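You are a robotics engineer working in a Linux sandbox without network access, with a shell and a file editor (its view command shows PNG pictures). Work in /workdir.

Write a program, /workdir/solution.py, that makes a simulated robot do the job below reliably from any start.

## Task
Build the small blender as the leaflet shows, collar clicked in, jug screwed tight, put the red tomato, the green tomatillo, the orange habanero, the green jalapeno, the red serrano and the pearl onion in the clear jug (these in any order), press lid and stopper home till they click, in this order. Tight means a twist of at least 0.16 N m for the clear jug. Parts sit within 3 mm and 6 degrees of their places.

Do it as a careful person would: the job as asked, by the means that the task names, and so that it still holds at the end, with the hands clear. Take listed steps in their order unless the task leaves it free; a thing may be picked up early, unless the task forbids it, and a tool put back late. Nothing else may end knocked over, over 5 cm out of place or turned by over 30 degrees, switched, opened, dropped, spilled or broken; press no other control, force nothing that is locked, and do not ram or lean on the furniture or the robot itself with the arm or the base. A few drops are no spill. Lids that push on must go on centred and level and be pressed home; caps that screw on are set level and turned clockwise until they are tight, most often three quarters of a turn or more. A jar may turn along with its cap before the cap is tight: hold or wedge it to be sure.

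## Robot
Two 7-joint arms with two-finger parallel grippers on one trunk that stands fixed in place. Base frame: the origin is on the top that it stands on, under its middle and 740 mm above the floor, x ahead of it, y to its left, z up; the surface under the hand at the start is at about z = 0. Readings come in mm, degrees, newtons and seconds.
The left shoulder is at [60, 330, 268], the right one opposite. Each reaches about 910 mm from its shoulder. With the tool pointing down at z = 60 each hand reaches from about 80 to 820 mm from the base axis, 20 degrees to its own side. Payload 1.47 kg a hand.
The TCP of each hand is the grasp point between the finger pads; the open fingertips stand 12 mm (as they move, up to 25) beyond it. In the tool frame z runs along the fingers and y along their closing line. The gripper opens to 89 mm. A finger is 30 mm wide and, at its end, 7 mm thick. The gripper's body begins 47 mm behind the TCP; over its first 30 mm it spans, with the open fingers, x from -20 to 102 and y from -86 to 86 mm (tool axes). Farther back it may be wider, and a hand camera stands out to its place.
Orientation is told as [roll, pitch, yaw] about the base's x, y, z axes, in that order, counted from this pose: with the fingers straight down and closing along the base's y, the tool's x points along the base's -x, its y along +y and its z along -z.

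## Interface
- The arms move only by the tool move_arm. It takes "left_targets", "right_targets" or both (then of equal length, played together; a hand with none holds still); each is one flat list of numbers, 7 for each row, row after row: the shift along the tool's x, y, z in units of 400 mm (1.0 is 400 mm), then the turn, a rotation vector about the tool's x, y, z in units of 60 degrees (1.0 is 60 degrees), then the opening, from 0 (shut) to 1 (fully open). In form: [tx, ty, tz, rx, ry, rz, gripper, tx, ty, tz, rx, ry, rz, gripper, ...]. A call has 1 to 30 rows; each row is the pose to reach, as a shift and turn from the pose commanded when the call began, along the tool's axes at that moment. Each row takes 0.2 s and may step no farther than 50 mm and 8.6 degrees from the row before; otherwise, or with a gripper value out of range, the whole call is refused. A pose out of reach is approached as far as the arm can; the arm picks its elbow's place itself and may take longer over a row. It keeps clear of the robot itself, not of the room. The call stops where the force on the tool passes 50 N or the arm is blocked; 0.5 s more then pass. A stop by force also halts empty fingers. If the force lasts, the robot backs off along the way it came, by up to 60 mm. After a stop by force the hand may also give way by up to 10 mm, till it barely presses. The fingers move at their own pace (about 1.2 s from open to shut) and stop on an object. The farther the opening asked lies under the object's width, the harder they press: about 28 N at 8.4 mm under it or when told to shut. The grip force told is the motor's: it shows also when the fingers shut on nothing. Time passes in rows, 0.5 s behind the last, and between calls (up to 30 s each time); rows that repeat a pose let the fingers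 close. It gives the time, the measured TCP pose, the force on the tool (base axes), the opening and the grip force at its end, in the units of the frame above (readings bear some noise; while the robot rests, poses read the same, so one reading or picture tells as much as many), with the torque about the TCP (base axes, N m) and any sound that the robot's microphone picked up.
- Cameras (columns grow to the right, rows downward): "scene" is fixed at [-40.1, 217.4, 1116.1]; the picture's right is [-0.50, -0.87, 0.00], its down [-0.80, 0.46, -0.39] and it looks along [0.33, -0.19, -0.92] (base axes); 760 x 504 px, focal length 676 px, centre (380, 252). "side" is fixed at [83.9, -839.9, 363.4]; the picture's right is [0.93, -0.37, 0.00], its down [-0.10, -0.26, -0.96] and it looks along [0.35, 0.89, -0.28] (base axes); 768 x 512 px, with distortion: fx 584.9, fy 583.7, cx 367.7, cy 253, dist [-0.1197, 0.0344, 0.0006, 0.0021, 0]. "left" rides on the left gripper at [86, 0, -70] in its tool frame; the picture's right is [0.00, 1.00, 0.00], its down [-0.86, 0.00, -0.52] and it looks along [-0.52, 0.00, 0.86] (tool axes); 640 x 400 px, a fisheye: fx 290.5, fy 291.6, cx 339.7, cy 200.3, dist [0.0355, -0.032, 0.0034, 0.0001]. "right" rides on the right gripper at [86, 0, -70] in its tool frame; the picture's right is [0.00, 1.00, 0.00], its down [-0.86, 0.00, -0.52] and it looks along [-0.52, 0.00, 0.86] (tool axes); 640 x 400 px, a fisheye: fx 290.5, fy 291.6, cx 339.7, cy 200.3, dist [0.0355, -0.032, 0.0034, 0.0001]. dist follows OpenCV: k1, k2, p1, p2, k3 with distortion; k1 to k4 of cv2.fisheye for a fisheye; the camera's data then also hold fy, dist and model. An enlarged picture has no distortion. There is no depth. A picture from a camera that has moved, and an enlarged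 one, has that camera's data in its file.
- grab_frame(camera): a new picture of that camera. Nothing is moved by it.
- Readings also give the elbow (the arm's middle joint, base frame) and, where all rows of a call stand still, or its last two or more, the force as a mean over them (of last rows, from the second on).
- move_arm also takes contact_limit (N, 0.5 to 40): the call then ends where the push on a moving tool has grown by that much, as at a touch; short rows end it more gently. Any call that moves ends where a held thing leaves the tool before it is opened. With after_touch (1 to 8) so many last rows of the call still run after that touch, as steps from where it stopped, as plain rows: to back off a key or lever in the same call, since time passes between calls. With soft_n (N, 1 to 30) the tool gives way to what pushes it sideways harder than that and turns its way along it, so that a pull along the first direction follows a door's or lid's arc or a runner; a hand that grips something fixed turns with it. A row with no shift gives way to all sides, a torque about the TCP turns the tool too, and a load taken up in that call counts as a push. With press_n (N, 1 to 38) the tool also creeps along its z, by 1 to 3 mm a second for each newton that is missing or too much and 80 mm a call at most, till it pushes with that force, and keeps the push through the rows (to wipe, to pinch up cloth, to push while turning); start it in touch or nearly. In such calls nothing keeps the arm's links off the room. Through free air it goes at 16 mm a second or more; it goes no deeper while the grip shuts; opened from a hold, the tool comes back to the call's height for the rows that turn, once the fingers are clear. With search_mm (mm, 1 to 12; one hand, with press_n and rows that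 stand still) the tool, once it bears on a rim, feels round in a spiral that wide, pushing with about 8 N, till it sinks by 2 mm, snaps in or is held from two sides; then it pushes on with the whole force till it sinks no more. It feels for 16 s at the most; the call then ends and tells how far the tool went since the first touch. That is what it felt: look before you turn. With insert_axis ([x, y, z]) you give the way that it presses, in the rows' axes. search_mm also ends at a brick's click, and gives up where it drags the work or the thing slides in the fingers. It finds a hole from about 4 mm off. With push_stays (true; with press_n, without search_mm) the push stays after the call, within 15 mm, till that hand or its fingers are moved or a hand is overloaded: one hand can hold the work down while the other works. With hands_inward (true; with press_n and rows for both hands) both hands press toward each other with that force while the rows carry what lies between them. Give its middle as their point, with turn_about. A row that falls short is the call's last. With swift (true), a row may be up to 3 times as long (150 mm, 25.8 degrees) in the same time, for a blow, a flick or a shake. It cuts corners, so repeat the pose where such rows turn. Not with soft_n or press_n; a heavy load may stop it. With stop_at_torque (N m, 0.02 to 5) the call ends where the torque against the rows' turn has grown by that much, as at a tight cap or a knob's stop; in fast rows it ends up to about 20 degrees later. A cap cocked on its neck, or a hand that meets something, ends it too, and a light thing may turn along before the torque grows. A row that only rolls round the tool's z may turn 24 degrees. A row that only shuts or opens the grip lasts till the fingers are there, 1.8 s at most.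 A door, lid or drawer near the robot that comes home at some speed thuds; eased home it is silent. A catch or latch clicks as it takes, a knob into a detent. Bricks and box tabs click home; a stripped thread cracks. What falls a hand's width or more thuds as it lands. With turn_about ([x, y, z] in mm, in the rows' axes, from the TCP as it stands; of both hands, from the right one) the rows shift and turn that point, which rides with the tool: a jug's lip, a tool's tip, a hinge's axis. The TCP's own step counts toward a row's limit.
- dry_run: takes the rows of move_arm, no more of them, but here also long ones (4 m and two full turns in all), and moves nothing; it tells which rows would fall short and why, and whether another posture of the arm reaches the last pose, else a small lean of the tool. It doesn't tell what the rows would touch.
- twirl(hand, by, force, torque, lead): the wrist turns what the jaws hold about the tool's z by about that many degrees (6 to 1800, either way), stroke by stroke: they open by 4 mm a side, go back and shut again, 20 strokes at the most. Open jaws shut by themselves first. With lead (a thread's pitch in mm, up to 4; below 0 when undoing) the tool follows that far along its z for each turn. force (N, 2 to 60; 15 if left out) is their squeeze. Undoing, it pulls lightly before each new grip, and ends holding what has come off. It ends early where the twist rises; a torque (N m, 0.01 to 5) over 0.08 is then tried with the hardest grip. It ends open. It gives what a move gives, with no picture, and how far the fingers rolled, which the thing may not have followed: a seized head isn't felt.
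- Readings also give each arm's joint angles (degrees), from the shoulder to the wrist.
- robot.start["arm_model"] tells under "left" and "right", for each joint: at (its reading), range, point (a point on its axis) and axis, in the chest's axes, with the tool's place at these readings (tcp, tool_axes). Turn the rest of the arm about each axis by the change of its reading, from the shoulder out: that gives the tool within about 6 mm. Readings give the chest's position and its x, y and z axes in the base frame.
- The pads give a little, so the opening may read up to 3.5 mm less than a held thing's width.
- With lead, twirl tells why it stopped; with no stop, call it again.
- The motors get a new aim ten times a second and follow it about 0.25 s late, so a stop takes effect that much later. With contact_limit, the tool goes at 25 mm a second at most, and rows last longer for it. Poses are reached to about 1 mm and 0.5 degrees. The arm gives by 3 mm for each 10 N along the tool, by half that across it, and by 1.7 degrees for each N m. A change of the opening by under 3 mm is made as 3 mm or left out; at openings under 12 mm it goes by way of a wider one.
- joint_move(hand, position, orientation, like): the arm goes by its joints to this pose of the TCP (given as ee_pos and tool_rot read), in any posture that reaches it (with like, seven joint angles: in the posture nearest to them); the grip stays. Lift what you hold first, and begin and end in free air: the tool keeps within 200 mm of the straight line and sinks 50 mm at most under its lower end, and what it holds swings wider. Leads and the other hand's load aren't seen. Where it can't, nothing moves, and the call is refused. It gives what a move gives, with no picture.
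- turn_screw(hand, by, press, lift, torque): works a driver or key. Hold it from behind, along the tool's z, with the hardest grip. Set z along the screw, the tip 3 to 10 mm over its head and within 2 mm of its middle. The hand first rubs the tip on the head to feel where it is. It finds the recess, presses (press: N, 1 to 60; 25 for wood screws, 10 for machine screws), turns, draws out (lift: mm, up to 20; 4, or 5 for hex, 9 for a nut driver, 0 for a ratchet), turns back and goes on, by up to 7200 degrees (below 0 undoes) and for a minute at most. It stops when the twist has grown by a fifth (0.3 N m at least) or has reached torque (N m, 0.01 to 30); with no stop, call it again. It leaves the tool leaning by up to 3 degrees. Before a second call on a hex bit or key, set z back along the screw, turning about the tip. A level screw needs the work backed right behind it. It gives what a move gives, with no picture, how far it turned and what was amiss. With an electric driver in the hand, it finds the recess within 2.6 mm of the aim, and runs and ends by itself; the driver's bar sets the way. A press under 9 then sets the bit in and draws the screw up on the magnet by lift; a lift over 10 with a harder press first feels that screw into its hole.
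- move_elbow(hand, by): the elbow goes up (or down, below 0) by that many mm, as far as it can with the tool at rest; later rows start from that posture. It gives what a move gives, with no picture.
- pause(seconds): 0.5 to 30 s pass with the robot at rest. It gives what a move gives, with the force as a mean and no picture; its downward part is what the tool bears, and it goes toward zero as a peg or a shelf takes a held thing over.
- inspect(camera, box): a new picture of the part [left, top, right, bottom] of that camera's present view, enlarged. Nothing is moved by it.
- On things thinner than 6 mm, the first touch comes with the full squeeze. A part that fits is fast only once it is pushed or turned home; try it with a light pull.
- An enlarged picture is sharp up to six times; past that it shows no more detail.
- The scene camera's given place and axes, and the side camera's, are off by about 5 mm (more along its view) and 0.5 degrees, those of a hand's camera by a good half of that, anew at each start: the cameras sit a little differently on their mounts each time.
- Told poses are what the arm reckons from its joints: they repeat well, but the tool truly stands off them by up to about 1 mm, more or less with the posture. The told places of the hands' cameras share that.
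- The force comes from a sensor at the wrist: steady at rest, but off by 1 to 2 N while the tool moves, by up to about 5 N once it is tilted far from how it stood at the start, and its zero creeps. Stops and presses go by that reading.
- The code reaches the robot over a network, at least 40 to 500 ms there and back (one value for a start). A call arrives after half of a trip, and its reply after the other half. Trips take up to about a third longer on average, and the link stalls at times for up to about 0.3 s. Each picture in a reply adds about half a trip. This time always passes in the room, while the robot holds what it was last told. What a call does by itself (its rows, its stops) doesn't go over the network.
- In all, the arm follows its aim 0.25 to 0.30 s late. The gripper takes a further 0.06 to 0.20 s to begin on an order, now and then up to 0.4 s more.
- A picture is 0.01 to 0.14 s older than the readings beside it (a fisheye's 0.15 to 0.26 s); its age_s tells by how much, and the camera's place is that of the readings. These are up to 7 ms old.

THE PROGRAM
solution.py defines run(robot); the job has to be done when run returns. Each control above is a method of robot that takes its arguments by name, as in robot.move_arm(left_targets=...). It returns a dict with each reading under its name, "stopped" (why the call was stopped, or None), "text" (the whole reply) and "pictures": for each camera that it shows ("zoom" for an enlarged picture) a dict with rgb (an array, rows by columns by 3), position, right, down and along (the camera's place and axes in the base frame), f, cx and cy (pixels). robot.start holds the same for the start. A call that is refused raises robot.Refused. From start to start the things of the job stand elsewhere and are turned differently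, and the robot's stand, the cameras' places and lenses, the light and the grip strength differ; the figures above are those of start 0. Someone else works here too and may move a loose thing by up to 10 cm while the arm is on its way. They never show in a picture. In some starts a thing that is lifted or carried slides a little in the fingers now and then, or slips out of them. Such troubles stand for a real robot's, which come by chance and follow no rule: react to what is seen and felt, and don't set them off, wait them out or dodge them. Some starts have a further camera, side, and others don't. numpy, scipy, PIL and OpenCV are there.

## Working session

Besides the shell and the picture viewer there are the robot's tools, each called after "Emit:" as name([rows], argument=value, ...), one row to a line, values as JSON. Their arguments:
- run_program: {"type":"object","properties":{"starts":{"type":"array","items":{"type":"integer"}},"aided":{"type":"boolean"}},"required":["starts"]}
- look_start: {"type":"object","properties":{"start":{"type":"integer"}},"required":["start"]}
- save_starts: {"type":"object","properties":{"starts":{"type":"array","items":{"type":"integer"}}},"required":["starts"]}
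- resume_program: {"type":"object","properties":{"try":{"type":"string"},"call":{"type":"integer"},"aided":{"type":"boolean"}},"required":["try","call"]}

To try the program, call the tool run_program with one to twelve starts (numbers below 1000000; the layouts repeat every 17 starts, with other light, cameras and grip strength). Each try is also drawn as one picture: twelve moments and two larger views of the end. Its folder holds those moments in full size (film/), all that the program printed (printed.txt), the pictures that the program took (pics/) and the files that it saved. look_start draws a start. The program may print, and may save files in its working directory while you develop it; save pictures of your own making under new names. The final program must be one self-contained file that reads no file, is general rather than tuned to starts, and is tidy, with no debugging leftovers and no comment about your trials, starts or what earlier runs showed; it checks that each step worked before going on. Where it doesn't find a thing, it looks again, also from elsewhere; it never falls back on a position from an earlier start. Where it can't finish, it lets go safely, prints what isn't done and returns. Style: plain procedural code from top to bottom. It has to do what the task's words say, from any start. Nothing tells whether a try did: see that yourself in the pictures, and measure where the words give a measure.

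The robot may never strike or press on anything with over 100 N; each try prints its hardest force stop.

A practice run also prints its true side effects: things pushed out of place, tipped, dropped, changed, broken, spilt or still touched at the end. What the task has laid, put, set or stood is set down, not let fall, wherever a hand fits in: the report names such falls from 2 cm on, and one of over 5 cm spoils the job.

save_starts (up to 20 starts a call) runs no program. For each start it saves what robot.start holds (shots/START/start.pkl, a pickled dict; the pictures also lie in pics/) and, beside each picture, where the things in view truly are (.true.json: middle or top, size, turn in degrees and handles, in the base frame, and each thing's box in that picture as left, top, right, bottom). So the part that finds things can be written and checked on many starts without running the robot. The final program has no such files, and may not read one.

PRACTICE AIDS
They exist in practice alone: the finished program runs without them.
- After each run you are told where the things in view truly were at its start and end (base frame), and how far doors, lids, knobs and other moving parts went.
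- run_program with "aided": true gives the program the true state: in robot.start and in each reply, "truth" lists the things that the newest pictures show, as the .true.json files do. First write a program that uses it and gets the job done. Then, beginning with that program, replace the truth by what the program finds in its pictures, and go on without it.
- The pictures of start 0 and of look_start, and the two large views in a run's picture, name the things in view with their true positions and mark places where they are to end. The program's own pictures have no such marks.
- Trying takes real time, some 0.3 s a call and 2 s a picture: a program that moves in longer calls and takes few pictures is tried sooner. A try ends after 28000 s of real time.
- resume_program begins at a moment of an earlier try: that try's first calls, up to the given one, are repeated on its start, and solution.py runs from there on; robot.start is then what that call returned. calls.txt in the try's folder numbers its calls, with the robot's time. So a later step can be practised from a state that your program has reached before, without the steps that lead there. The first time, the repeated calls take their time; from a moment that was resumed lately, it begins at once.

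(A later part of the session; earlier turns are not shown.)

```bash
cd /workdir; wc -l src/*.py; cat src/a_base.py
```

```text
  440 src/a_base.py
   47 src/b_view.py
  219 src/c_edges.py
  118 src/d_spot.py
  265 src/e_sight.py
  191 src/f_pick.py
  259 src/g_place.py
   82 src/h_run.py
 1621 total
"""Builds the small blender, fills it with the vegetables and closes it.

Lengths are in mm, angles in degrees and forces in N. A pose is a 4 x 4 matrix.
A part's own frame has its origin in the middle of its foot and z along its axis.
"""
import cv2
import numpy as np
from scipy import ndimage, optimize
from scipy.spatial.transform import Rotation

HANDS = ("left", "right")
X, Y, Z = np.eye(3)
FULL_OPENING = 88.8
TRAVEL_HEIGHT = 400
TABLE_DEPTH = 715
VEGETABLES = ("tomato", "tomatillo", "onion", "habanero", "jalapeno", "serrano")

# Cylinders round each thing, for keeping clear of it: x of the axis, radius, foot, top.
BULK = {
    "motor": [(0, 80, 0, 50), (0, 62, 0, 92), (0, 38, 0, 104)],
    "collar": [(0, 38, 0, 8), (0, 29, 0, 20)],
    "rotor": [(0, 24, 0, 20), (0, 7, 0, 37)],
    "gasket": [(0, 24, 0, 4)],
    "jug": [(0, 25, 0, 20), (0, 46, 25, 80), (0, 52, 80, 149), (70, 12, 50, 141), (88, 9, 50, 141)],
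    "lid": [(0, 57, 0, 13), (0, 23, 0, 28)],
    "stopper": [(0, 19, 0, 24)],
    "tomato": [(0, 21, 0, 36)],
    "tomatillo": [(0, 19, 0, 31)],
    "onion": [(0, 17, 0, 31)],
    "habanero": [(0, 15, 0, 30)],
    "jalapeno": [(-15, 11, 0, 20), (0, 11, 0, 20), (15, 11, 0, 20)],
    "serrano": [(-17, 9, 0, 16), (0, 9, 0, 16), (17, 9, 0, 16)],
}

state = {}
things = {}


class Trouble(Exception):
    """The job can't be carried on."""


class Slipped(Exception):
    """A hand has lost what it held."""


# ---------------------------------------------------------------- geometry

def unit(vector):
    return vector / np.linalg.norm(vector, axis=-1, keepdims=True)


def wrap(angle, period=360):
    return (angle + period / 2) % period - period / 2


def bearing(vector):
    return np.degrees(np.arctan2(vector[..., 1], vector[..., 0]))


def slant(pose):
    """The angle between a pose's z and the vertical."""
    return np.degrees(np.arccos(np.clip(pose[2, 2], -1, 1)))


def shift(*by):
    pose = np.eye(4)
    pose[:3, 3] = np.hstack(by)
    return pose


def turn(axis, angle=1):
    pose = np.eye(4)
    pose[:3, :3] = Rotation.from_rotvec(np.multiply(axis, angle), degrees=True).as_matrix()
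    return pose


def placed(pose, position):
    return shift(position - pose[:3, 3]) @ pose


def carry(pose, points):
    return np.asarray(points) @ pose[:3, :3].T + pose[:3, 3]


def relative(origin, pose):
    return np.linalg.inv(origin) @ pose


def rotation_of(pose):
    return Rotation.from_matrix(pose[..., :3, :3]).as_rotvec(degrees=True)


def between(start, end, share):
    step = relative(start, end)
    return start @ shift(share * step[:3, 3]) @ turn(rotation_of(step), share)


def downward(heading, pitch=0):
    """Fingers down, the camera's side toward heading; pitch swings the tips to that side."""
    return turn(Z, heading) @ turn(Y, -pitch) @ turn(X, 180)


def tip_reach(opening):
    """How far the fingertips stand beyond the TCP."""
    return np.sqrt(55 ** 2 - (opening / 2 - 8.9) ** 2) - 30


# ---------------------------------------------------------------- robot calls

def call(name, **arguments):
    reply = getattr(state["robot"], name)(**arguments)
    if "left_ee_pos" in reply:
        state["reading"] = reply
        state["heard"] += str(reply.get("heard") or "")
        for hand in HANDS:
            if state["held"][hand]:
                keep_hold(hand)
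    return reply


def other(hand):
    return HANDS[hand == "left"]


def read(hand, name):
    return np.array(state["reading"][f"{hand}_{name}"], float)


def tool(hand):
    pose = shift(read(hand, "ee_pos"))
    angles = Rotation.from_euler("xyz", read(hand, "tool_rot"), degrees=True)
    pose[:3, :3] = angles.as_matrix() @ np.diag([-1.0, 1, -1])
    return pose


def force(hand):
    return read(hand, "mean force" if f"{hand}_mean force" in state["reading"] else "contact_force")


def row(hand, step, opening=None):
    opening = state["opening"][hand] if opening is None else opening
    return [*step[:3, 3] / 400, *rotation_of(step) / 60, np.clip(opening / FULL_OPENING, 0, 1)]


def play(hand, rows, **options):
    """Runs the rows; true if they ran to their end."""
    reply = call("move_arm", **{f"{hand}_targets": np.ravel(rows).tolist()}, **options)
    return not reply["stopped"] and "out of reach" not in reply["text"]


def move(hand, goal, pace=40, hold=0, **options):
    """Moves the tool straight to a pose, at most pace mm a row."""
    step = relative(tool(hand), goal)
    count = int(max(np.linalg.norm(step[:3, 3]) / pace, np.linalg.norm(rotation_of(step)) / 7)) + 1
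    if count + hold > 30:
        halfway = between(tool(hand), goal, 0.5)
        return move(hand, halfway, pace, **options) and move(hand, goal, pace, hold, **options)
    shares = np.minimum(np.arange(1, count + hold + 1) / count, 1)
    return play(hand, [row(hand, between(np.eye(4), step, share)) for share in shares], **options)


def nudge(hand, by, **options):
    return move(hand, shift(by) @ tool(hand), **options)


def settle(hand, goal, within=0.3, pace=15):
    """Moves to a pose and works off what friction in the joints leaves, at the foot of a held thing or at the TCP."""
    point = state["held"][hand][1][:3, 3] if state["held"][hand] else np.zeros(3)
    for count in range(6):
        miss = carry(goal, point) - carry(tool(hand), point)
        if count and np.linalg.norm(miss) < within:
            break
        if not move(hand, goal if count < 2 else shift(miss) @ tool(hand), pace, hold=1):
            return False
    return True


def touch(hand, goal, limit=3):
    """Creeps to a pose until the tool meets something; true if it did."""
    for _ in range(8):
        before = tool(hand)[:3, 3]
        if move(hand, goal, 4, contact_limit=limit):
            return False
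        if np.linalg.norm(goal[:3, 3] - before) - np.linalg.norm(goal[:3, 3] - tool(hand)[:3, 3]) < 1:
            break
    return True


def wait(hand, rows=3, **options):
    return play(hand, [row(hand, np.eye(4))] * rows, **options)


def set_opening(hand, opening):
    state["opening"][hand] = opening
    wait(hand, 1)
    return float(read(hand, "grip_width"))


# ---------------------------------------------------------------- planning

def shoulder(hand):
    return np.add(state["arms"][hand]["point"][0], read_chest())


def read_chest():
    return np.array(state["reading"]["chest position"])


def arm_frames(hand, joints):
    """Tool poses, and the joints' places and axes, for an array of postures."""
    arm = state["arms"][hand]
    pose = np.tile(shift(read_chest()), (len(joints), 1, 1))
    points, axes = np.zeros((2, len(joints), 7, 3))
    for i, (point, axis) in enumerate(zip(np.array(arm["point"]), unit(np.array(arm["axis"])))):
        points[:, i] = pose[:, :3, :3] @ point + pose[:, :3, 3]
        axes[:, i] = pose[:, :3, :3] @ axis
        swing = Rotation.from_rotvec(np.outer(joints[:, i] - arm["at"][i], axis), degrees=True)
        pose[:, :3, :3] = pose[:, :3, :3] @ swing.as_matrix()
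        pose[:, :3, 3] = points[:, i] - pose[:, :3, :3] @ point
    end = shift(arm["tcp"])
    end[:3, :3] = np.transpose(arm["tool_axes"])
    return pose @ end, points, axes


def plain_postures(hand, poses):
    """Elbow-up postures from which to start the search for the poses."""
    side = 1 if hand == "right" else -1
    azimuth = bearing(poses[:, :3, 3] - 200 * poses[:, :3, 2] - shoulder(hand))
    heading = np.degrees(np.arctan2(poses[:, 1, 0] + poses[:, 0, 1], poses[:, 0, 0] - poses[:, 1, 1]))
    joints = np.tile([0.0, 0, 0, 110, 0, 70, 0], (len(poses), 1))
    joints[:, 0] = side * azimuth
    joints[:, 6] = np.clip(side * wrap(azimuth - heading), -160, 160)
    return joints


def solve_postures(hand, poses, joints):
    """Damped inverse kinematics; gives the postures and how far each misses its pose."""
    low, high = np.transpose(state["arms"][hand]["range"])
    for count in range(24):
        now, points, axes = arm_frames(hand, joints)
        miss = np.hstack([poses[:, :3, 3] - now[:, :3, 3], 3.5 * rotation_of(poses @ np.linalg.inv(now))])
        size = np.linalg.norm(miss, axis=1)
        effect = np.dstack([np.cross(axes, now[:, None, :3, 3] - points), 200 * axes])
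        inverse = effect @ np.linalg.inv(effect.transpose(0, 2, 1) @ effect + 100 * np.eye(6))
        relax = np.radians(joints) * [0, 0, -0.3, 0, -0.1, 0, 0] * (count < 16)
        wanted = miss * np.minimum(1, 150 / (size + 1e-6))[:, None] - np.einsum("nj,njk->nk", relax, effect)
        joints = np.clip(joints + np.degrees(relax + np.einsum("njk,nk->nj", inverse, wanted)), low + 3, high - 3)
    return joints, size


def load_balls(hand):
    """Balls round what a hand holds, in its tool's frame."""
    if not state["held"][hand]:
        return np.zeros((0, 4))
    name, held = state["held"][hand]
    return np.array([(*carry(held, (x, 0, (foot + top) / 2)), max(radius, (top - foot) / 2))
                     for x, radius, foot, top in BULK[name]])


def hand_balls(opening):
    """Balls round the fingers, the gripper, its camera and the wrist: x, y, z, radius."""
    tip, half = tip_reach(opening), opening / 2
    balls = [(x, half + 3.5, tip - 4, 4) for x in (-11, 0, 11)]
    balls += [(x, half + 7, tip - z, 8) for x in (-7, 7) for z in (20, 36)]
    balls += [(0, 41 + 0.31 * opening, z, 17) for z in (-42, -68)] + [(0, 18, -92, 38)]
    balls += [(x, -y, z, radius) for x, y, z, radius in balls]
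    return np.array(balls + [(85, 0, -78, 27), (50, 0, -110, 22), (0, 0, -150, 46), (0, 0, -205, 50)])


def clearance(balls, ignore=()):
    """The least gap between each set of balls and the table or the things on it."""
    centres, radii = balls[..., :3], balls[..., 3]
    gaps = np.where(radii > 5, np.minimum(centres[..., 2], TABLE_DEPTH - centres[..., 0]), np.inf)
    for name in things.keys() - set(ignore):
        x, y, z = np.moveaxis(carry(np.linalg.inv(things[name]), centres), -1, 0)
        if name == "leaflet":
            gaps = np.minimum(gaps, np.max([0.58 * z - 0.81 * x, abs(y) - 220, z - 265], axis=0) - 10)
        for middle, radius, foot, top in BULK.get(name, []):
            out, over = np.hypot(x - middle, y) - radius, np.maximum(z - top, foot - z)
            gap = np.hypot(np.maximum(out, 0), np.maximum(over, 0)) + np.minimum(np.maximum(out, over), 0)
            gaps = np.minimum(gaps, gap)
    return (gaps - radii).min(-1)


def above(hand, pose, height=TRAVEL_HEIGHT, farthest=560):
    """The pose raised to travelling height, at a distance from the shoulder that suits the arm."""
    outward = (pose[:3, 3] - 200 * pose[:3, 2] - shoulder(hand)) * [1, 1, 0]
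    distance = np.linalg.norm(outward)
    inward = outward * (np.clip(distance, 260, farthest) / distance - 1)
    return shift(inward + Z * max(0, height - pose[2, 3])) @ pose


def option(hand, path, opening, cost=0, **notes):
    return dict(hand=hand, path=path, opening=opening, cost=cost + state["handicap"][hand], **notes)


def dearness(way):
    """A ranked way's cost, raised where the hand has tried before, most of all if turned alike."""
    steps = [relative(way["path"][-1], tried["path"][-1]) for tried in state["tried"] if tried["hand"] == way["hand"]]
    return way["total"] + sum(2 + 10 * np.exp(-np.sum(rotation_of(step) ** 2) / 35 ** 2)
                              for step in steps if np.linalg.norm(step[:3, 3]) < 110)


def arm_balls(hand, joints, balls):
    """Balls round the hand and then the forearm, for an array of postures with the hand's balls for each."""
    poses, points, _ = arm_frames(hand, joints)
    centres = np.einsum("nij,nbj->nbi", poses[:, :3, :3], balls[..., :3]) + poses[:, None, :3, 3]
    forearm = np.linspace(points[:, 3], points[:, 4], 4, axis=1)
    return np.hstack([np.dstack([centres, balls[..., 3]]), np.insert(forearm, 3, 58, axis=2)])


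def gap_between(balls, others):
    """The least gap between each set of balls and the others."""
    distances = np.linalg.norm(balls[..., None, :3] - others[:, :3], axis=-1)
    return (distances - balls[..., 3:] - others[:, 3]).min((-1, -2))


def column(hand, radius, top):
    return np.array([(*shoulder(hand)[:2], height, radius) for height in range(top, 0, -40)])


def room_taken(hand):
    """Balls round an arm that the other must keep out of; an arm that isn't at work will be parked."""
    balls = column(hand, 125, 450)
    if state["busy"] == hand:
        arm = arm_balls(hand, read(hand, "joint angles")[None], hand_balls(state["opening"][hand])[None])[0]
        balls = np.vstack([balls, arm + [0, 0, 0, 50]])
    return balls


def rank(options, ignore=()):
    """Sorts ways through a path of poses by posture and clearance, and drops those that won't do."""
    for hand in HANDS:
        own = [way for way in options if way["hand"] == hand]
        if not own:
            continue
        paths = np.array([way["path"] for way in own])
        balls = np.array([hand_balls(way["opening"]) for way in own])
        low, high = np.transpose(state["arms"][hand]["range"])
        joints = plain_postures(hand, paths[:, 0])
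        worst, tightest = np.zeros(len(own)), np.full(len(own), np.inf)
        for i, poses in enumerate(paths.transpose(1, 0, 2, 3)):
            joints, miss = solve_postures(hand, poses, joints)
            if i == 0:
                first = joints
            arm = arm_balls(hand, joints, balls)
            tightest = np.min([tightest, clearance(arm, ignore), gap_between(arm, room_taken(other(hand))),
                               gap_between(arm[:, :-4], column(hand, 70, 330))], axis=0)
            margin = np.minimum(joints - low, high - joints)
            stretch = np.linalg.norm(arm[:, -1, :3] - shoulder(hand), axis=1)
            strain = ((np.maximum(14 - margin, 0) / 6) ** 2).sum(1) + (np.maximum(stretch - 520, 0) / 70) ** 2
            strain += (joints[:, 2] / 35) ** 2 + (joints[:, 4] / 100) ** 2 + (joints[:, 6] / 85) ** 4
            strain += (np.maximum(20 - joints[:, 5], 0) / 20) ** 2
            worst = np.maximum(worst, np.where(miss < 1.5, strain, np.inf))
        for way, strain, gap, joints in zip(own, worst, tightest, first):
            way["joints"] = joints
            way["total"] = way["cost"] + strain + (max(18 - gap, 0) / 6) ** 2 if gap > 0 else np.inf
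    return sorted((way for way in options if way["total"] < np.inf), key=dearness)


def rise(hand, height=TRAVEL_HEIGHT):
    """Goes up to travelling height, the first stretch straight."""
    if tool(hand)[2, 3] < height - 60:
        nudge(hand, Z * min(110, height - 60 - tool(hand)[2, 3]))
    if tool(hand)[2, 3] < height - 25:
        move(hand, above(hand, tool(hand), height))


def is_clear(hand, start, end):
    """Whether the hand and its load keep clear of the room between two postures."""
    balls = np.vstack([hand_balls(state["opening"][hand]), load_balls(hand)])
    gaps = [clearance(np.hstack([carry(pose, balls[:, :3]), balls[:, 3:]]))
            for pose in arm_frames(hand, np.linspace(start, end, 16))[0]]
    return min(gaps) >= min(15, gaps[0], gaps[-1])


def swing(hand, pose, joints):
    """Goes by the joints to a pose in free air; false if the way isn't clear or the robot can't."""
    if not is_clear(hand, read(hand, "joint angles"), joints):
        return False
    angles = Rotation.from_matrix(pose[:3, :3] @ np.diag([-1.0, 1, -1])).as_euler("xyz", degrees=True)
    try:
        call("joint_move", hand=hand, position=pose[:3, 3].tolist(), orientation=angles.tolist(), like=joints.tolist())
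    except state["robot"].Refused:
        return False
    return np.linalg.norm(tool(hand)[:3, 3] - pose[:3, 3]) < 10


def travel(hand, pose, joints):
    """Swings to a pose, if need be by way of one that is higher and nearer to the shoulder."""
    if swing(hand, pose, joints):
        return True
    for share in 0.5, 0.2, 0.8:
        posture = ((1 - share) * read(hand, "joint angles") + share * joints)[None]
        via = above(hand, arm_frames(hand, posture)[0][0], TRAVEL_HEIGHT + 50, 330)
        posture, miss = solve_postures(hand, via[None], posture)
        if miss[0] < 1.5 and is_clear(hand, posture[0], joints) and swing(hand, via, posture[0]):
            return swing(hand, pose, joints)
    return False


def park(hand):
    """Takes a hand out to its own side, clear of the work."""
    heading = 40 if hand == "left" else -40
    pose = placed(downward(heading), shoulder(hand) + carry(turn(Z, heading), [310, 0, 130]))
    if np.linalg.norm(tool(hand)[:3, 3] - pose[:3, 3]) > 30:
        rise(hand)
        travel(hand, pose, solve_postures(hand, pose[None], plain_postures(hand, pose[None]))[0][0])


def reaches(hand, path):
    """Asks the robot whether the hand gets through the path from where it is."""
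    rows = [row(hand, relative(tool(hand), pose)) for pose in path]
    reply = call("dry_run", **{f"{hand}_targets": np.ravel(rows).tolist()})
    return not reply.get(f"{hand} hand would fall short")


def start_on(options, ignore=()):
    """Brings a hand to the start of the best way that the robot can follow, and gives that way."""
    ways = rank(options, ignore)
    for _ in range(min(8, len(ways))):
        way = ways.pop(0)
        hand, path = way["hand"], way["path"]
        if state["busy"] != other(hand):
            park(other(hand))
        rise(hand, min(TRAVEL_HEIGHT, path[0][2, 3]))
        if travel(hand, path[0], way["joints"]) and (len(path) == 1 or reaches(hand, path[1:])):
            return way
        state["tried"].append(way)
        ways.sort(key=dearness)
    return None


def begin(robot):
    things.clear()
    state.update(robot=robot, reading=robot.start, arms=robot.start["arm_model"], heard="", built=["motor"],
                 leads={}, missed=[], tried=[], busy=None, held=dict.fromkeys(HANDS), handicap=dict.fromkeys(HANDS, 50),
                 opening=dict.fromkeys(HANDS, FULL_OPENING), mount=dict.fromkeys(HANDS, np.eye(4)))
    state["lens"] = {hand: as_view(robot.start["pictures"][hand], hand) for hand in HANDS}
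```

```bash
cd /workdir; cat src/e_sight.py
```

```text
# ---------------------------------------------------------------- measuring things where they lie

def tipped(angle, count):
    """No tilt, and a tilt by that angle in each of count directions."""
    return [np.eye(4)] + [turn(carry(turn(Z, way), X), angle) for way in np.arange(count) * 360 / count]


def resting_poses(name, place):
    """The poses in which a part may rest at a spotted place."""
    x, y = place[:2, 3]
    if name == "jug":
        return [shift(x, y, 54) @ turn(Z, bearing(place[:3, 0]) + yaw) @ turn(Y, lean) @ turn(Z, roll) @ shift(0, 0, -75)
                for yaw in range(-15, 16, 3) for lean in (85, 90) for roll in (-60, 60)]
    feet, tilts = {"motor": ((0, -6, 6), tipped(0, 0)), "rotor": ((7,), tipped(30, 12)),
                   "gasket": ((16, 8, 0), tipped(0, 0))}.get(name, ((8, 0), tipped(7, 6)))
    return [shift(x, y, foot + 12) @ tilt @ shift(0, 0, -12) for tilt in tilts for foot in feet]


def measure(name, poses, view, reach=15, rise=4):
    """A part's pose from its edges, starting from the first and the likeliest of the poses, and its support."""
    lean = {"motor": 0.3, "blender": 0.3, "collar": 4, "rotor": 4, "gasket": 3, "jug": 3}.get(name, 1.5)
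    spread = [3, 3, rise, lean, lean, 6 if name == "jug" else 0.01]
    coarse = 1.6 if name == "jug" else 1
    starts = [search_edges(name, pose, view, reach * coarse, max(1.5, reach / 30) * coarse) for pose in poses]
    starts = starts[:1] + sorted(starts[1:], key=lambda start: -start[0])[:7]
    fits = [fit_edges(name, pose, [view], spread, 2.5 * coarse) for _, pose in starts]
    pose, support = max(fits, key=lambda fit: fit[1] - 0.008 * min(slant(fit[0]), 10))
    if name == "collar":
        pose = pose @ turn(Z, tab_direction(pose, view))
    return pose, support


def tab_direction(pose, view):
    """The collar's turn at which its tabs show by their edges and by having the colour of its rim."""
    def colours(points):
        return sample(softened(view, 1.3), project(view, carry(pose, points)))

    rim = np.median(colours(np.insert(oval(27), 2, 20, axis=1)[None]), axis=(0, 1))
    tabs = [(x, y, 7) for x in (-35, -32, 32, 35) for y in (-2, 2)]
    differences = colours([carry(turn(Z, yaw), tabs) for yaw in range(180)]) - rim
    alike = np.exp(-3 * np.linalg.norm(differences - 0.8 * differences.mean(-1, keepdims=True), axis=-1)).mean(1)
    edges = np.prod([find_slots(edge, pose, view) for edge in ("tab left", "tab right", "tab end")], axis=0)
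    return np.argmax(np.cbrt(edges) * alike)


def middle_of(name):
    return carry(things[name], Z * {"motor": 92, "jug": 75}.get(name, 12))


def breadth(name):
    return 100 if name == "jug" else max(x + radius for x, radius, _, _ in BULK[name])


def borne_out(name, support):
    return support > {"motor": 0.6, "jug": 0.38}.get(name, 0.5)


def promise(name, score, place):
    """A spotted place's score, less where the blender or the leaflet stands or where the thing was missed before."""
    misses = sum(thing == name and np.linalg.norm(point[:2] - place[:2, 3]) < 25 for thing, point in state["missed"])
    on_blender = name != "motor" and "motor" in things and np.linalg.norm(place[:2, 3] - things["motor"][:2, 3]) < 65
    x, y, _ = relative(things["leaflet"], place)[:3, 3] if name != "leaflet" and "leaflet" in things else -X
    return score - 0.1 * misses - (on_blender or (x > 0 and abs(y) < 250))


def sight(name, hand, point, reach):
    """Looks for a loose thing within reach of a point, from where the hand is; true if it was found."""
    view = close_view(hand, point, reach + breadth(name) + 15)
    found = [(promise(name, score, place) - np.linalg.norm(place[:2, 3] - point[:2]) / 1000, place)
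             for score, place in spot(name, [view], point, reach)]
    for score, place in sorted(found, key=lambda item: -item[0])[:3]:
        if score < (0.5 if name in VEGETABLES and reach > 20 else 0.35):
            break
        if name in VEGETABLES:
            things[name] = placed(place, [*place[:2, 3], 8])
            return True
        pose, support = measure(name, resting_poses(name, place), view)
        if borne_out(name, support):
            things[name] = pose
            return True
    return False


def sight_closely(name, hand):
    """Measures a thing from just above it; false if it isn't where it was."""
    if name in VEGETABLES:
        return sight(name, hand, middle_of(name), 15)
    view = close_view(hand, middle_of(name), breadth(name) + 22)
    others = [] if name == "jug" else resting_poses(name, shift(middle_of(name)))
    pose, support = measure(name, [things[name], *others], view, 7)
    if borne_out(name, support):
        things[name] = pose
    return borne_out(name, support)


def look_at(point, hands, distance, aside=0, lean=15):
    """Takes one of the hands to where its camera looks steeply down on a point; gives that hand."""
    options = [option(hand, [viewpoint(point, bearing(point - shoulder(hand)) + off, pitch, distance)], FULL_OPENING,
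                      ((off - aside) / 40) ** 2 + ((pitch - lean) / 10) ** 2 + np.linalg.norm(point - shoulder(hand)) / 200)
               for hand in hands for off in range(-90, 91, 15) for pitch in (-5, 5, 15, 25)]
    way = start_on(options)
    return way and way["hand"]


def survey(aside=0):
    """Looks over the whole table and notes, for each loose thing, the places where it may lie."""
    views = []
    for hand, side in zip(HANDS, (1, -1)):
        for x, y in (390, 430), (210, 470), (270, 90):
            if look_at(np.array([x, side * y + aside, 0.0]), [hand], 540, aside):
                views.append(wide_view(hand))
    for name in (name for name in LOOKS if name not in state["built"][1:]):
        found = [(promise(name, *item), item[1]) for item in spot(name, views, np.array([360, -60]), np.array([290, 760]))]
        found = sorted((item for item in found if item[0] > 0), key=lambda item: -item[0])
        state["leads"][name] = [place[:3, 3] for score, place in found if score > 0.3]
        if found and name not in things:
            things[name] = resting_poses(name, found[0][1])[0] if name in MODELS else found[0][1]


def locate(name):
    """Finds a loose thing: where it was last seen, where else it may be, and then by searching the table afresh."""
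    for aside in 0, 50, -50:
        if aside:
            survey(aside)
        points = [middle_of(name)] if name in things and not aside else []
        points += [lead for lead in state["leads"][name][:4] if all(np.linalg.norm(lead - point) > 60 for point in points)]
        for point in points:
            hand = look_at(point, HANDS, 420, aside)
            if hand and sight(name, hand, point, 110):
                return
    raise Trouble(f"the {name} wasn't found")


def calibrate(hand):
    """Finds how a camera truly sits on its hand, by viewing the motor from three sides; true if it worked."""
    centre = middle_of("motor")
    outward = bearing(centre - shoulder(hand))
    options = []
    for lean in 0, 10, 20, -10:
        tilt = shift(centre) @ turn(carry(turn(Z, outward), Y), -lean) @ shift(-centre)
        for spread in 100, 80, 60:
            for off in -30, 0, 30:
                path = [tilt @ viewpoint(centre, outward + off + side * spread, 0, 155) for side in (-1, 0, 1)]
                options.append(option(hand, [above(hand, path[0]), *path], FULL_OPENING, abs(lean) / 8 + (100 - spread) / 8))
    way = start_on(options)
    views, poses, mount = [], [], state["mount"][hand]
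    for pose in way["path"][1:] if way else []:
        move(hand, pose)
        views.append(close_view(hand, centre, 80))
        pose, support = measure("motor", resting_poses("motor", shift(centre)), views[-1])
        if not borne_out("motor", support):
            return False
        poses.append(pose)
    if not way or solve_mount(views, poses) > 0.8:
        state["mount"][hand] = mount
        return False
    poses = [measure("motor", [shift(*centre[:2], 0)], view)[0] for view in views]
    slots = sum(find_slots("slots", pose, view) for pose, view in zip(poses, views))
    things["motor"] = shift(*np.mean(poses, axis=0)[:2, 3], 0) @ turn(Z, slots.argmax())
    return True


def axis_point(height):
    return np.array([*things["motor"][:2, 3], height])


def move_blender(by):
    things.update({part: shift(by[:2], 0) @ things[part] for part in state["built"] if part in things})


def sight_blender(hand, reach):
    """Measures the blender within reach of where it stood, and moves its parts there; gives the picture, if it shows."""
    MODELS["blender"] = blender_model()
    top, tall = MODELS["blender"]["rings"][0][1], "jug" in state["built"]
    view = close_view(hand, axis_point(top - 30 * tall), 70 + 25 * tall + reach)
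    starts = [things["motor"], search_edges("blender", things["motor"], view, reach, 2.5)[1]]
    pose, support = measure("blender", starts, view, 4.5, 0.7)
    if support < 0.45:
        return None
    by = carry(pose, Z * top) - axis_point(top)
    if reach < 20 or np.linalg.norm(by[:2]) > 4:
        move_blender(by)
    return dict(view, top=carry(pose, Z * top))


def find_blender(hands):
    """Looks for the blender with one of the hands, which are empty, and measures it from close by; gives that hand."""
    height = 200 if "jug" in state["built"] else 100
    for aside in 0, 50, -50:
        hand = look_at(axis_point(height), hands, 360, aside)
        if hand and sight_blender(hand, 120):
            if "collar" not in state["built"]:
                found = calibrate(hand)
            else:
                found = look_at(axis_point(height), [hand], height + 70, aside) and sight_blender(hand, 8)
            if found:
                return hand
    raise Trouble("the blender wasn't found again")


def sight_load(hand):
    """Measures how a part lies in the fingers."""
    name, held = state["held"][hand]
    view = close_view(hand, carry(tool(hand) @ held, Z * (75 if name == "jug" else 12)), breadth(name) + 20)
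    starts = [view["tool"] @ held, *(search_edges(name, shift(0, 0, -sunk) @ view["tool"] @ held, view, 15, 1.5)[1]
                                     for sunk in (0, 4, 8))]
    pose, support = measure(name, starts, view, 3, 2)
    if support > 0.35:
        if name == "collar":
            pose = pose @ turn(Z, -rotation_of(relative(view["tool"] @ held, pose))[2])
        state["held"][hand] = name, relative(view["tool"], pose)


def side_views(helper):
    """Two pictures of what hangs over the collar, from different sides, each set right by the collar's place in it."""
    views, headings = [], []
    for _ in range(4):
        options = [option(helper, [viewpoint(axis_point(150), heading, pitch, distance)], FULL_OPENING,
                          distance / 100 + sum(20 * np.cos(np.radians(heading - seen)) ** 4 for seen in headings),
                          heading=heading)
                   for heading in range(0, 360, 15) for pitch in (-25, -35, 90) for distance in (260, 330)]
        way = start_on(options)
        blender = way and sight_blender(helper, 20)
        if blender:
            view = close_view(helper, axis_point(185), 105)
            views.append(dict(view, tool=shift(112 * Z - blender["top"]) @ view["tool"]))
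            headings.append(way["heading"])
        elif way:
            state["tried"].append(way)
        if len(views) == 2:
            break
    park(helper)
    return [dict(view, tool=shift(axis_point(0)) @ view["tool"]) for view in views]


def locate_foot(pose, views):
    """The jug's pose with its foot where the sight lines to it cross, and how far they pass each other."""
    for reach, step in (9, 0.5), (3, 0.2):
        feet = np.array([search_edges("jug's foot", pose, view, reach, step)[1][:3, 3] for view in views])
        lines = unit(feet - [eye(view)[:3, 3] for view in views])
        across = np.eye(3) - lines[:, None] * lines[..., None]
        pose = placed(pose, np.linalg.solve(across.sum(0), np.einsum("nij,nj->i", across, feet)))
    return pose, np.linalg.norm(np.einsum("nij,nj->ni", across, feet - pose[:3, 3]), axis=1).sum()


def sight_hanging_jug(hand):
    """The other hand measures how the held jug hangs over the collar; true if it could."""
    guess = tool(hand) @ state["held"][hand][1]
    things["jug"], state["busy"] = guess, hand
    try:
        views = side_views(other(hand))
    finally:
        del things["jug"]
        state["busy"] = None
    if len(views) < 2:
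        return False
    starts = [guess @ shift(0, 0, 149) @ tilt @ shift(0, 0, -149) for tilt in tipped(2.5, 6) + tipped(6, 12)]
    pose, support = max((fit_edges("jug", start, views, [3, 3, 3, 3, 3, 6], 4) for start in starts), key=lambda fit: fit[1])
    pose, gap = locate_foot(pose, views)
    if support < 0.25 or gap > 1.5:
        return False
    state["held"][hand] = "jug", relative(tool(hand), pose)
    return True
```

```bash
cd /workdir; cat src/f_pick.py src/h_run.py
```

```text
# ---------------------------------------------------------------- picking up

# How high on a thing the fingertips go, its width there, and the opening to come with.
GRIPS = {
    "motor": (94.5, 76, FULL_OPENING),
    "collar": (13, 58, 72), "rotor": (26, 13, 30), "gasket": (0, 5.7, 14), "jug": (0, 9.3, 36),
    "lid": (14, 45.3, 62), "stopper": (13, 37, 54), "tomato": (9, 42, 60), "tomatillo": (7, 37, 56),
    "onion": (7, 34, 54), "habanero": (5, 29, 50), "jalapeno": (1, 22, 44), "serrano": (1, 18, 40),
}


def grips(name):
    """The tool poses, in a thing's frame, by which it can be held, each with a cost."""
    height, width, _ = GRIPS[name]
    if name == "jug":
        return [(turn(Z, around) @ shift(48, 0, 149) @ turn(Y, 6.5) @ shift(0, 0, -4) @ turn(X, lean) @ downward(heading),
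                 ((abs(lean) - 45) / 10) ** 2 + 3 * (lean * heading > 0))
                for around in range(40, 321, 10) for lean in (-55, -45, -35, 35, 45, 55) for heading in (90, -90)]
    if name == "gasket":
        return [(turn(Z, heading) @ shift(-3, side * 21.3, 3) @ downward(0, 28) @ shift(12, 0, 3 - tip_reach(width)), 0)
                for heading in range(0, 360, 15) for side in (1, -1)]
    headings = (0, 180) if name in ("jalapeno", "serrano") else range(0, 360, 15)
    lift, corner = (0.22, 0) if name in VEGETABLES else (0.07, 10)
    return [(shift(0, 0, height + lift * abs(pitch)) @ downward(heading, pitch)
             @ shift(np.clip(pitch / 2, -corner, corner), 0, -tip_reach(width)), abs(pitch) / 2.5)
            for heading in headings for pitch in (0, -10, 10, -20, 20, -30, 30)]


def way_in(name, grip):
    """The poses through which the tool comes to a grip: to look from, just short of it, and the grip."""
    pose = things[name] @ grip
    near = pose @ shift(0, 0, -45) if name == "jug" else shift(22 * things[name][:3, 2]) @ pose
    return [shift(0, 0, 80 if name == "jug" else 48) @ near, near, pose]


def ways_to_grip(name):
    """The ways to a thing, dearer where the hand would then have a hard time at the blender."""
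    choices = [(grip, cost) for grip, cost in grips(name) if (things[name] @ grip)[2, 2] < -0.35]
    options = []
    for hand in HANDS:
        for grip, cost in choices:
            path = way_in(name, grip)
            options.append(option(hand, [above(hand, path[0]), *path], GRIPS[name][2], cost, grip=grip))
    options = rank(options, [name])
    options = [way for hand in HANDS for way in [way for way in options if way["hand"] == hand][:6]]
    for way in options:
        onward = rank(ways_to_seat(name, way["hand"], np.linalg.inv(way["grip"])), [name, *state["built"]])
        way["cost"] += onward[0]["total"] if onward else np.inf
    return options


def squeeze_gently(hand, width, steps):
    """Closes on soft food by small steps, from that width on, until it is just held."""
    for _ in range(steps):
        state["opening"][hand] = width
        play(hand, [row(hand, np.eye(4), width + 5), row(hand, np.eye(4))])
        pressure = read(hand, "grasp_force")
        if pressure > 3.5:
            break
        width -= 1.3 if pressure < 0.7 else max(0.4, (4.5 - pressure) / 2.8)


def has_hold(hand, name):
    if name in VEGETABLES:
        return read(hand, "grasp_force") > 2.5
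    return abs(read(hand, "grip_width") - GRIPS[name][1]) < (4.5 if name == "jug" else 3)


def keep_hold(hand):
    """Closes further on food that has settled in the fingers, and raises Slipped if the hand is empty."""
    load = state["held"][hand]
    if load[0] in VEGETABLES and not has_hold(hand, load[0]):
        state["held"][hand] = None
        squeeze_gently(hand, state["opening"][hand] - 0.5, 8)
        state["held"][hand] = load
    if read(hand, "grasp_force") < 1.5 or read(hand, "grip_width") < 2:
        raise Slipped


def take(name, hand, grip):
    """From above a thing, goes down, grips it and lifts it; true if the hand then has it."""
    height, width, opening = GRIPS[name]
    set_opening(hand, opening)
    _, near, pose = way_in(name, grip)
    if not settle(hand, near, 0.5):
        return False
    if name in VEGETABLES:
        touch(hand, shift(0, 0, -height - 16) @ pose)
        ground = tool(hand)[2, 3] - pose[2, 3] + 8 + height + tip_reach(width) - tip_reach(opening)
        if ground > 13:
            return False
        move(hand, shift(0, 0, ground - 8) @ pose, hold=1)
        squeeze_gently(hand, width + 2.5, 14)
    else:
        if touch(hand, pose) and np.linalg.norm(tool(hand)[:3, 3] - pose[:3, 3]) > (8 if name == "jug" else 2.5):
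            return False
        set_opening(hand, 0)
    if not has_hold(hand, name):
        return False
    state["origin"] = tool(hand)
    state["held"][hand] = name, relative(tool(hand), things.pop(name))
    nudge(hand, 25 * Z, pace=8)
    nudge(hand, 100 * Z, pace=25)
    return True


def let_go(hand, opening):
    state["held"][hand] = None
    set_opening(hand, opening)


def back_off(name, hand):
    """Lets go of a thing, or of nothing after a miss, and takes the hand up."""
    let_go(hand, GRIPS[name][2])
    withdraw(hand)


def withdraw(hand):
    """Backs the empty hand out along its fingers and opens it in free air."""
    move(hand, tool(hand) @ shift(0, 0, -60), 15)
    rise(hand)
    set_opening(hand, FULL_OPENING)


def pick_up(name):
    """Finds a thing and lifts it; gives the hand that holds it."""
    for _ in range(6):
        locate(name)
        way = start_on(ways_to_grip(name), [name])
        if not way:
            continue
        hand = way["hand"]
        state["tried"].append(way)
        if move(hand, way["path"][1]) and sight_closely(name, hand):
            grip = min((grip for grip, _ in grips(name)),
                       key=lambda grip: np.linalg.norm((things[name] @ grip - way["path"][-1]) * [50, 50, 50, 1]))
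            if take(name, hand, grip):
                return hand
        state["missed"].append((name, middle_of(name)))
        back_off(name, hand)
    raise Trouble(f"the {name} couldn't be picked up")


def put_back(hand):
    """Sets what a hand still holds down where it came from."""
    name, held = state["held"][hand]
    hover = shift(0, 0, 40) @ state["origin"]
    try:
        if start_on([option(hand, [above(hand, hover), hover], GRIPS[name][1])]):
            move(hand, hover)
        touch(hand, placed(tool(hand), [*tool(hand)[:2, 3], state["origin"][2, 3] - 5]))
    except Slipped:
        print(f"The {name} slipped out of the hand.")
    things[name] = state["origin"] @ held
    back_off(name, hand)


def distance_out(hand, pose):
    return np.linalg.norm((pose[:3, 3] - shoulder(hand))[:2])


def awkwardness(pose):
    """By how much a place is too near to one of the shoulders or too far from it."""
    return max(max(250 - distance_out(hand, pose), distance_out(hand, pose) - 650, 0) for hand in HANDS)


def slide_back(hands):
    """If the motor unit has been put where the arms can't work on it, slides it by its socket to where it stood."""
    if state["stand"] is None or awkwardness(things["motor"]) < awkwardness(state["stand"]) + 15:
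        return
    by = shift((state["stand"] - things["motor"])[:2, 3], 0)
    if np.linalg.norm(by[:3, 3]) > 150 or "jug" in state["built"]:
        return
    options = []
    for grip, cost in grips("motor"):
        _, near, pose = way_in("motor", grip)
        options += [option(hand, [above(hand, near), near, pose, by @ pose], FULL_OPENING, cost) for hand in hands]
    way = start_on(options, state["built"])
    if not way:
        return
    hand, (_, near, pose, _) = way["hand"], way["path"]
    if settle(hand, near, 0.5) and not touch(hand, pose):
        if abs(set_opening(hand, 0) - GRIPS["motor"][1]) < 5:
            move(hand, by @ shift(0, 0, 2) @ tool(hand), 5)
            nudge(hand, -2 * Z)
            move_blender(tool(hand)[:3, 3] - pose[:3, 3])
        set_opening(hand, FULL_OPENING)
    withdraw(hand)
    find_blender([hand])


# ---------------------------------------------------------------- the job

def get_bearings():
    """Finds the things, and sets both cameras right."""
    for hand in HANDS:
        rise(hand)
    survey()
    state["stand"] = things.get("motor")
    locate("motor")
    for attempt in range(9):
        waiting = sorted(filter(state["handicap"].get, HANDS), key=lambda hand: distance_out(hand, things["motor"]))
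        if len(waiting) < 2:
            slide_back(HANDS)
        if not waiting:
            break
        hand = waiting[-1] if attempt % 3 == 2 else waiting[0]
        if calibrate(hand):
            state["handicap"][hand] = 0
        else:
            locate("motor")
    if len(waiting) == 2:
        raise Trouble("the motor unit couldn't be measured")
    locate("jug")


def fit_collar():
    press_home("collar", put_in("collar"), 97, 6)


def fit_rotor():
    withdraw(put_in("rotor"))


def fit_gasket():
    hand = put_in("gasket")
    nudge(hand, 40 * Z, pace=8)
    withdraw(hand)
    for aside in 0, 25, -25, 45, -45, 0:
        pose = sight_gasket(hand)
        if slant(pose) < 6 and pose[2, 3] < 102.5:
            return
        hand = tamp_gasket(pose, aside)
    raise Trouble("the gasket wouldn't lie flat")


def fit_jug():
    withdraw(put_in("jug"))
    screw_tight()


def add_vegetable(name):
    withdraw(put_in(name))


def fit_lid():
    press_home("lid", put_in("lid"), 260, 62)


def fit_stopper():
    press_home("stopper", put_in("stopper"), 290, 6)


def run(robot):
    begin(robot)
    steps = [("looking the table over", get_bearings), ("clicking the collar in", fit_collar),
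             ("setting the rotor in", fit_rotor), ("laying the gasket in", fit_gasket), ("screwing the jug on", fit_jug),
             *((f"putting the {name} in", lambda name=name: add_vegetable(name)) for name in VEGETABLES),
             ("pressing the lid home", fit_lid), ("pressing the stopper home", fit_stopper)]
    try:
        while steps:
            state["tried"].clear()
            steps[0][1]()
            steps.pop(0)
        print("The blender is built, filled and closed.")
    except (Trouble, robot.Refused) as trouble:
        print(f"Stopped because {trouble}. Not done: {', '.join(what for what, _ in steps)}.")
    for hand in HANDS:
        if state["held"][hand]:
            put_back(hand)
        park(hand)
```

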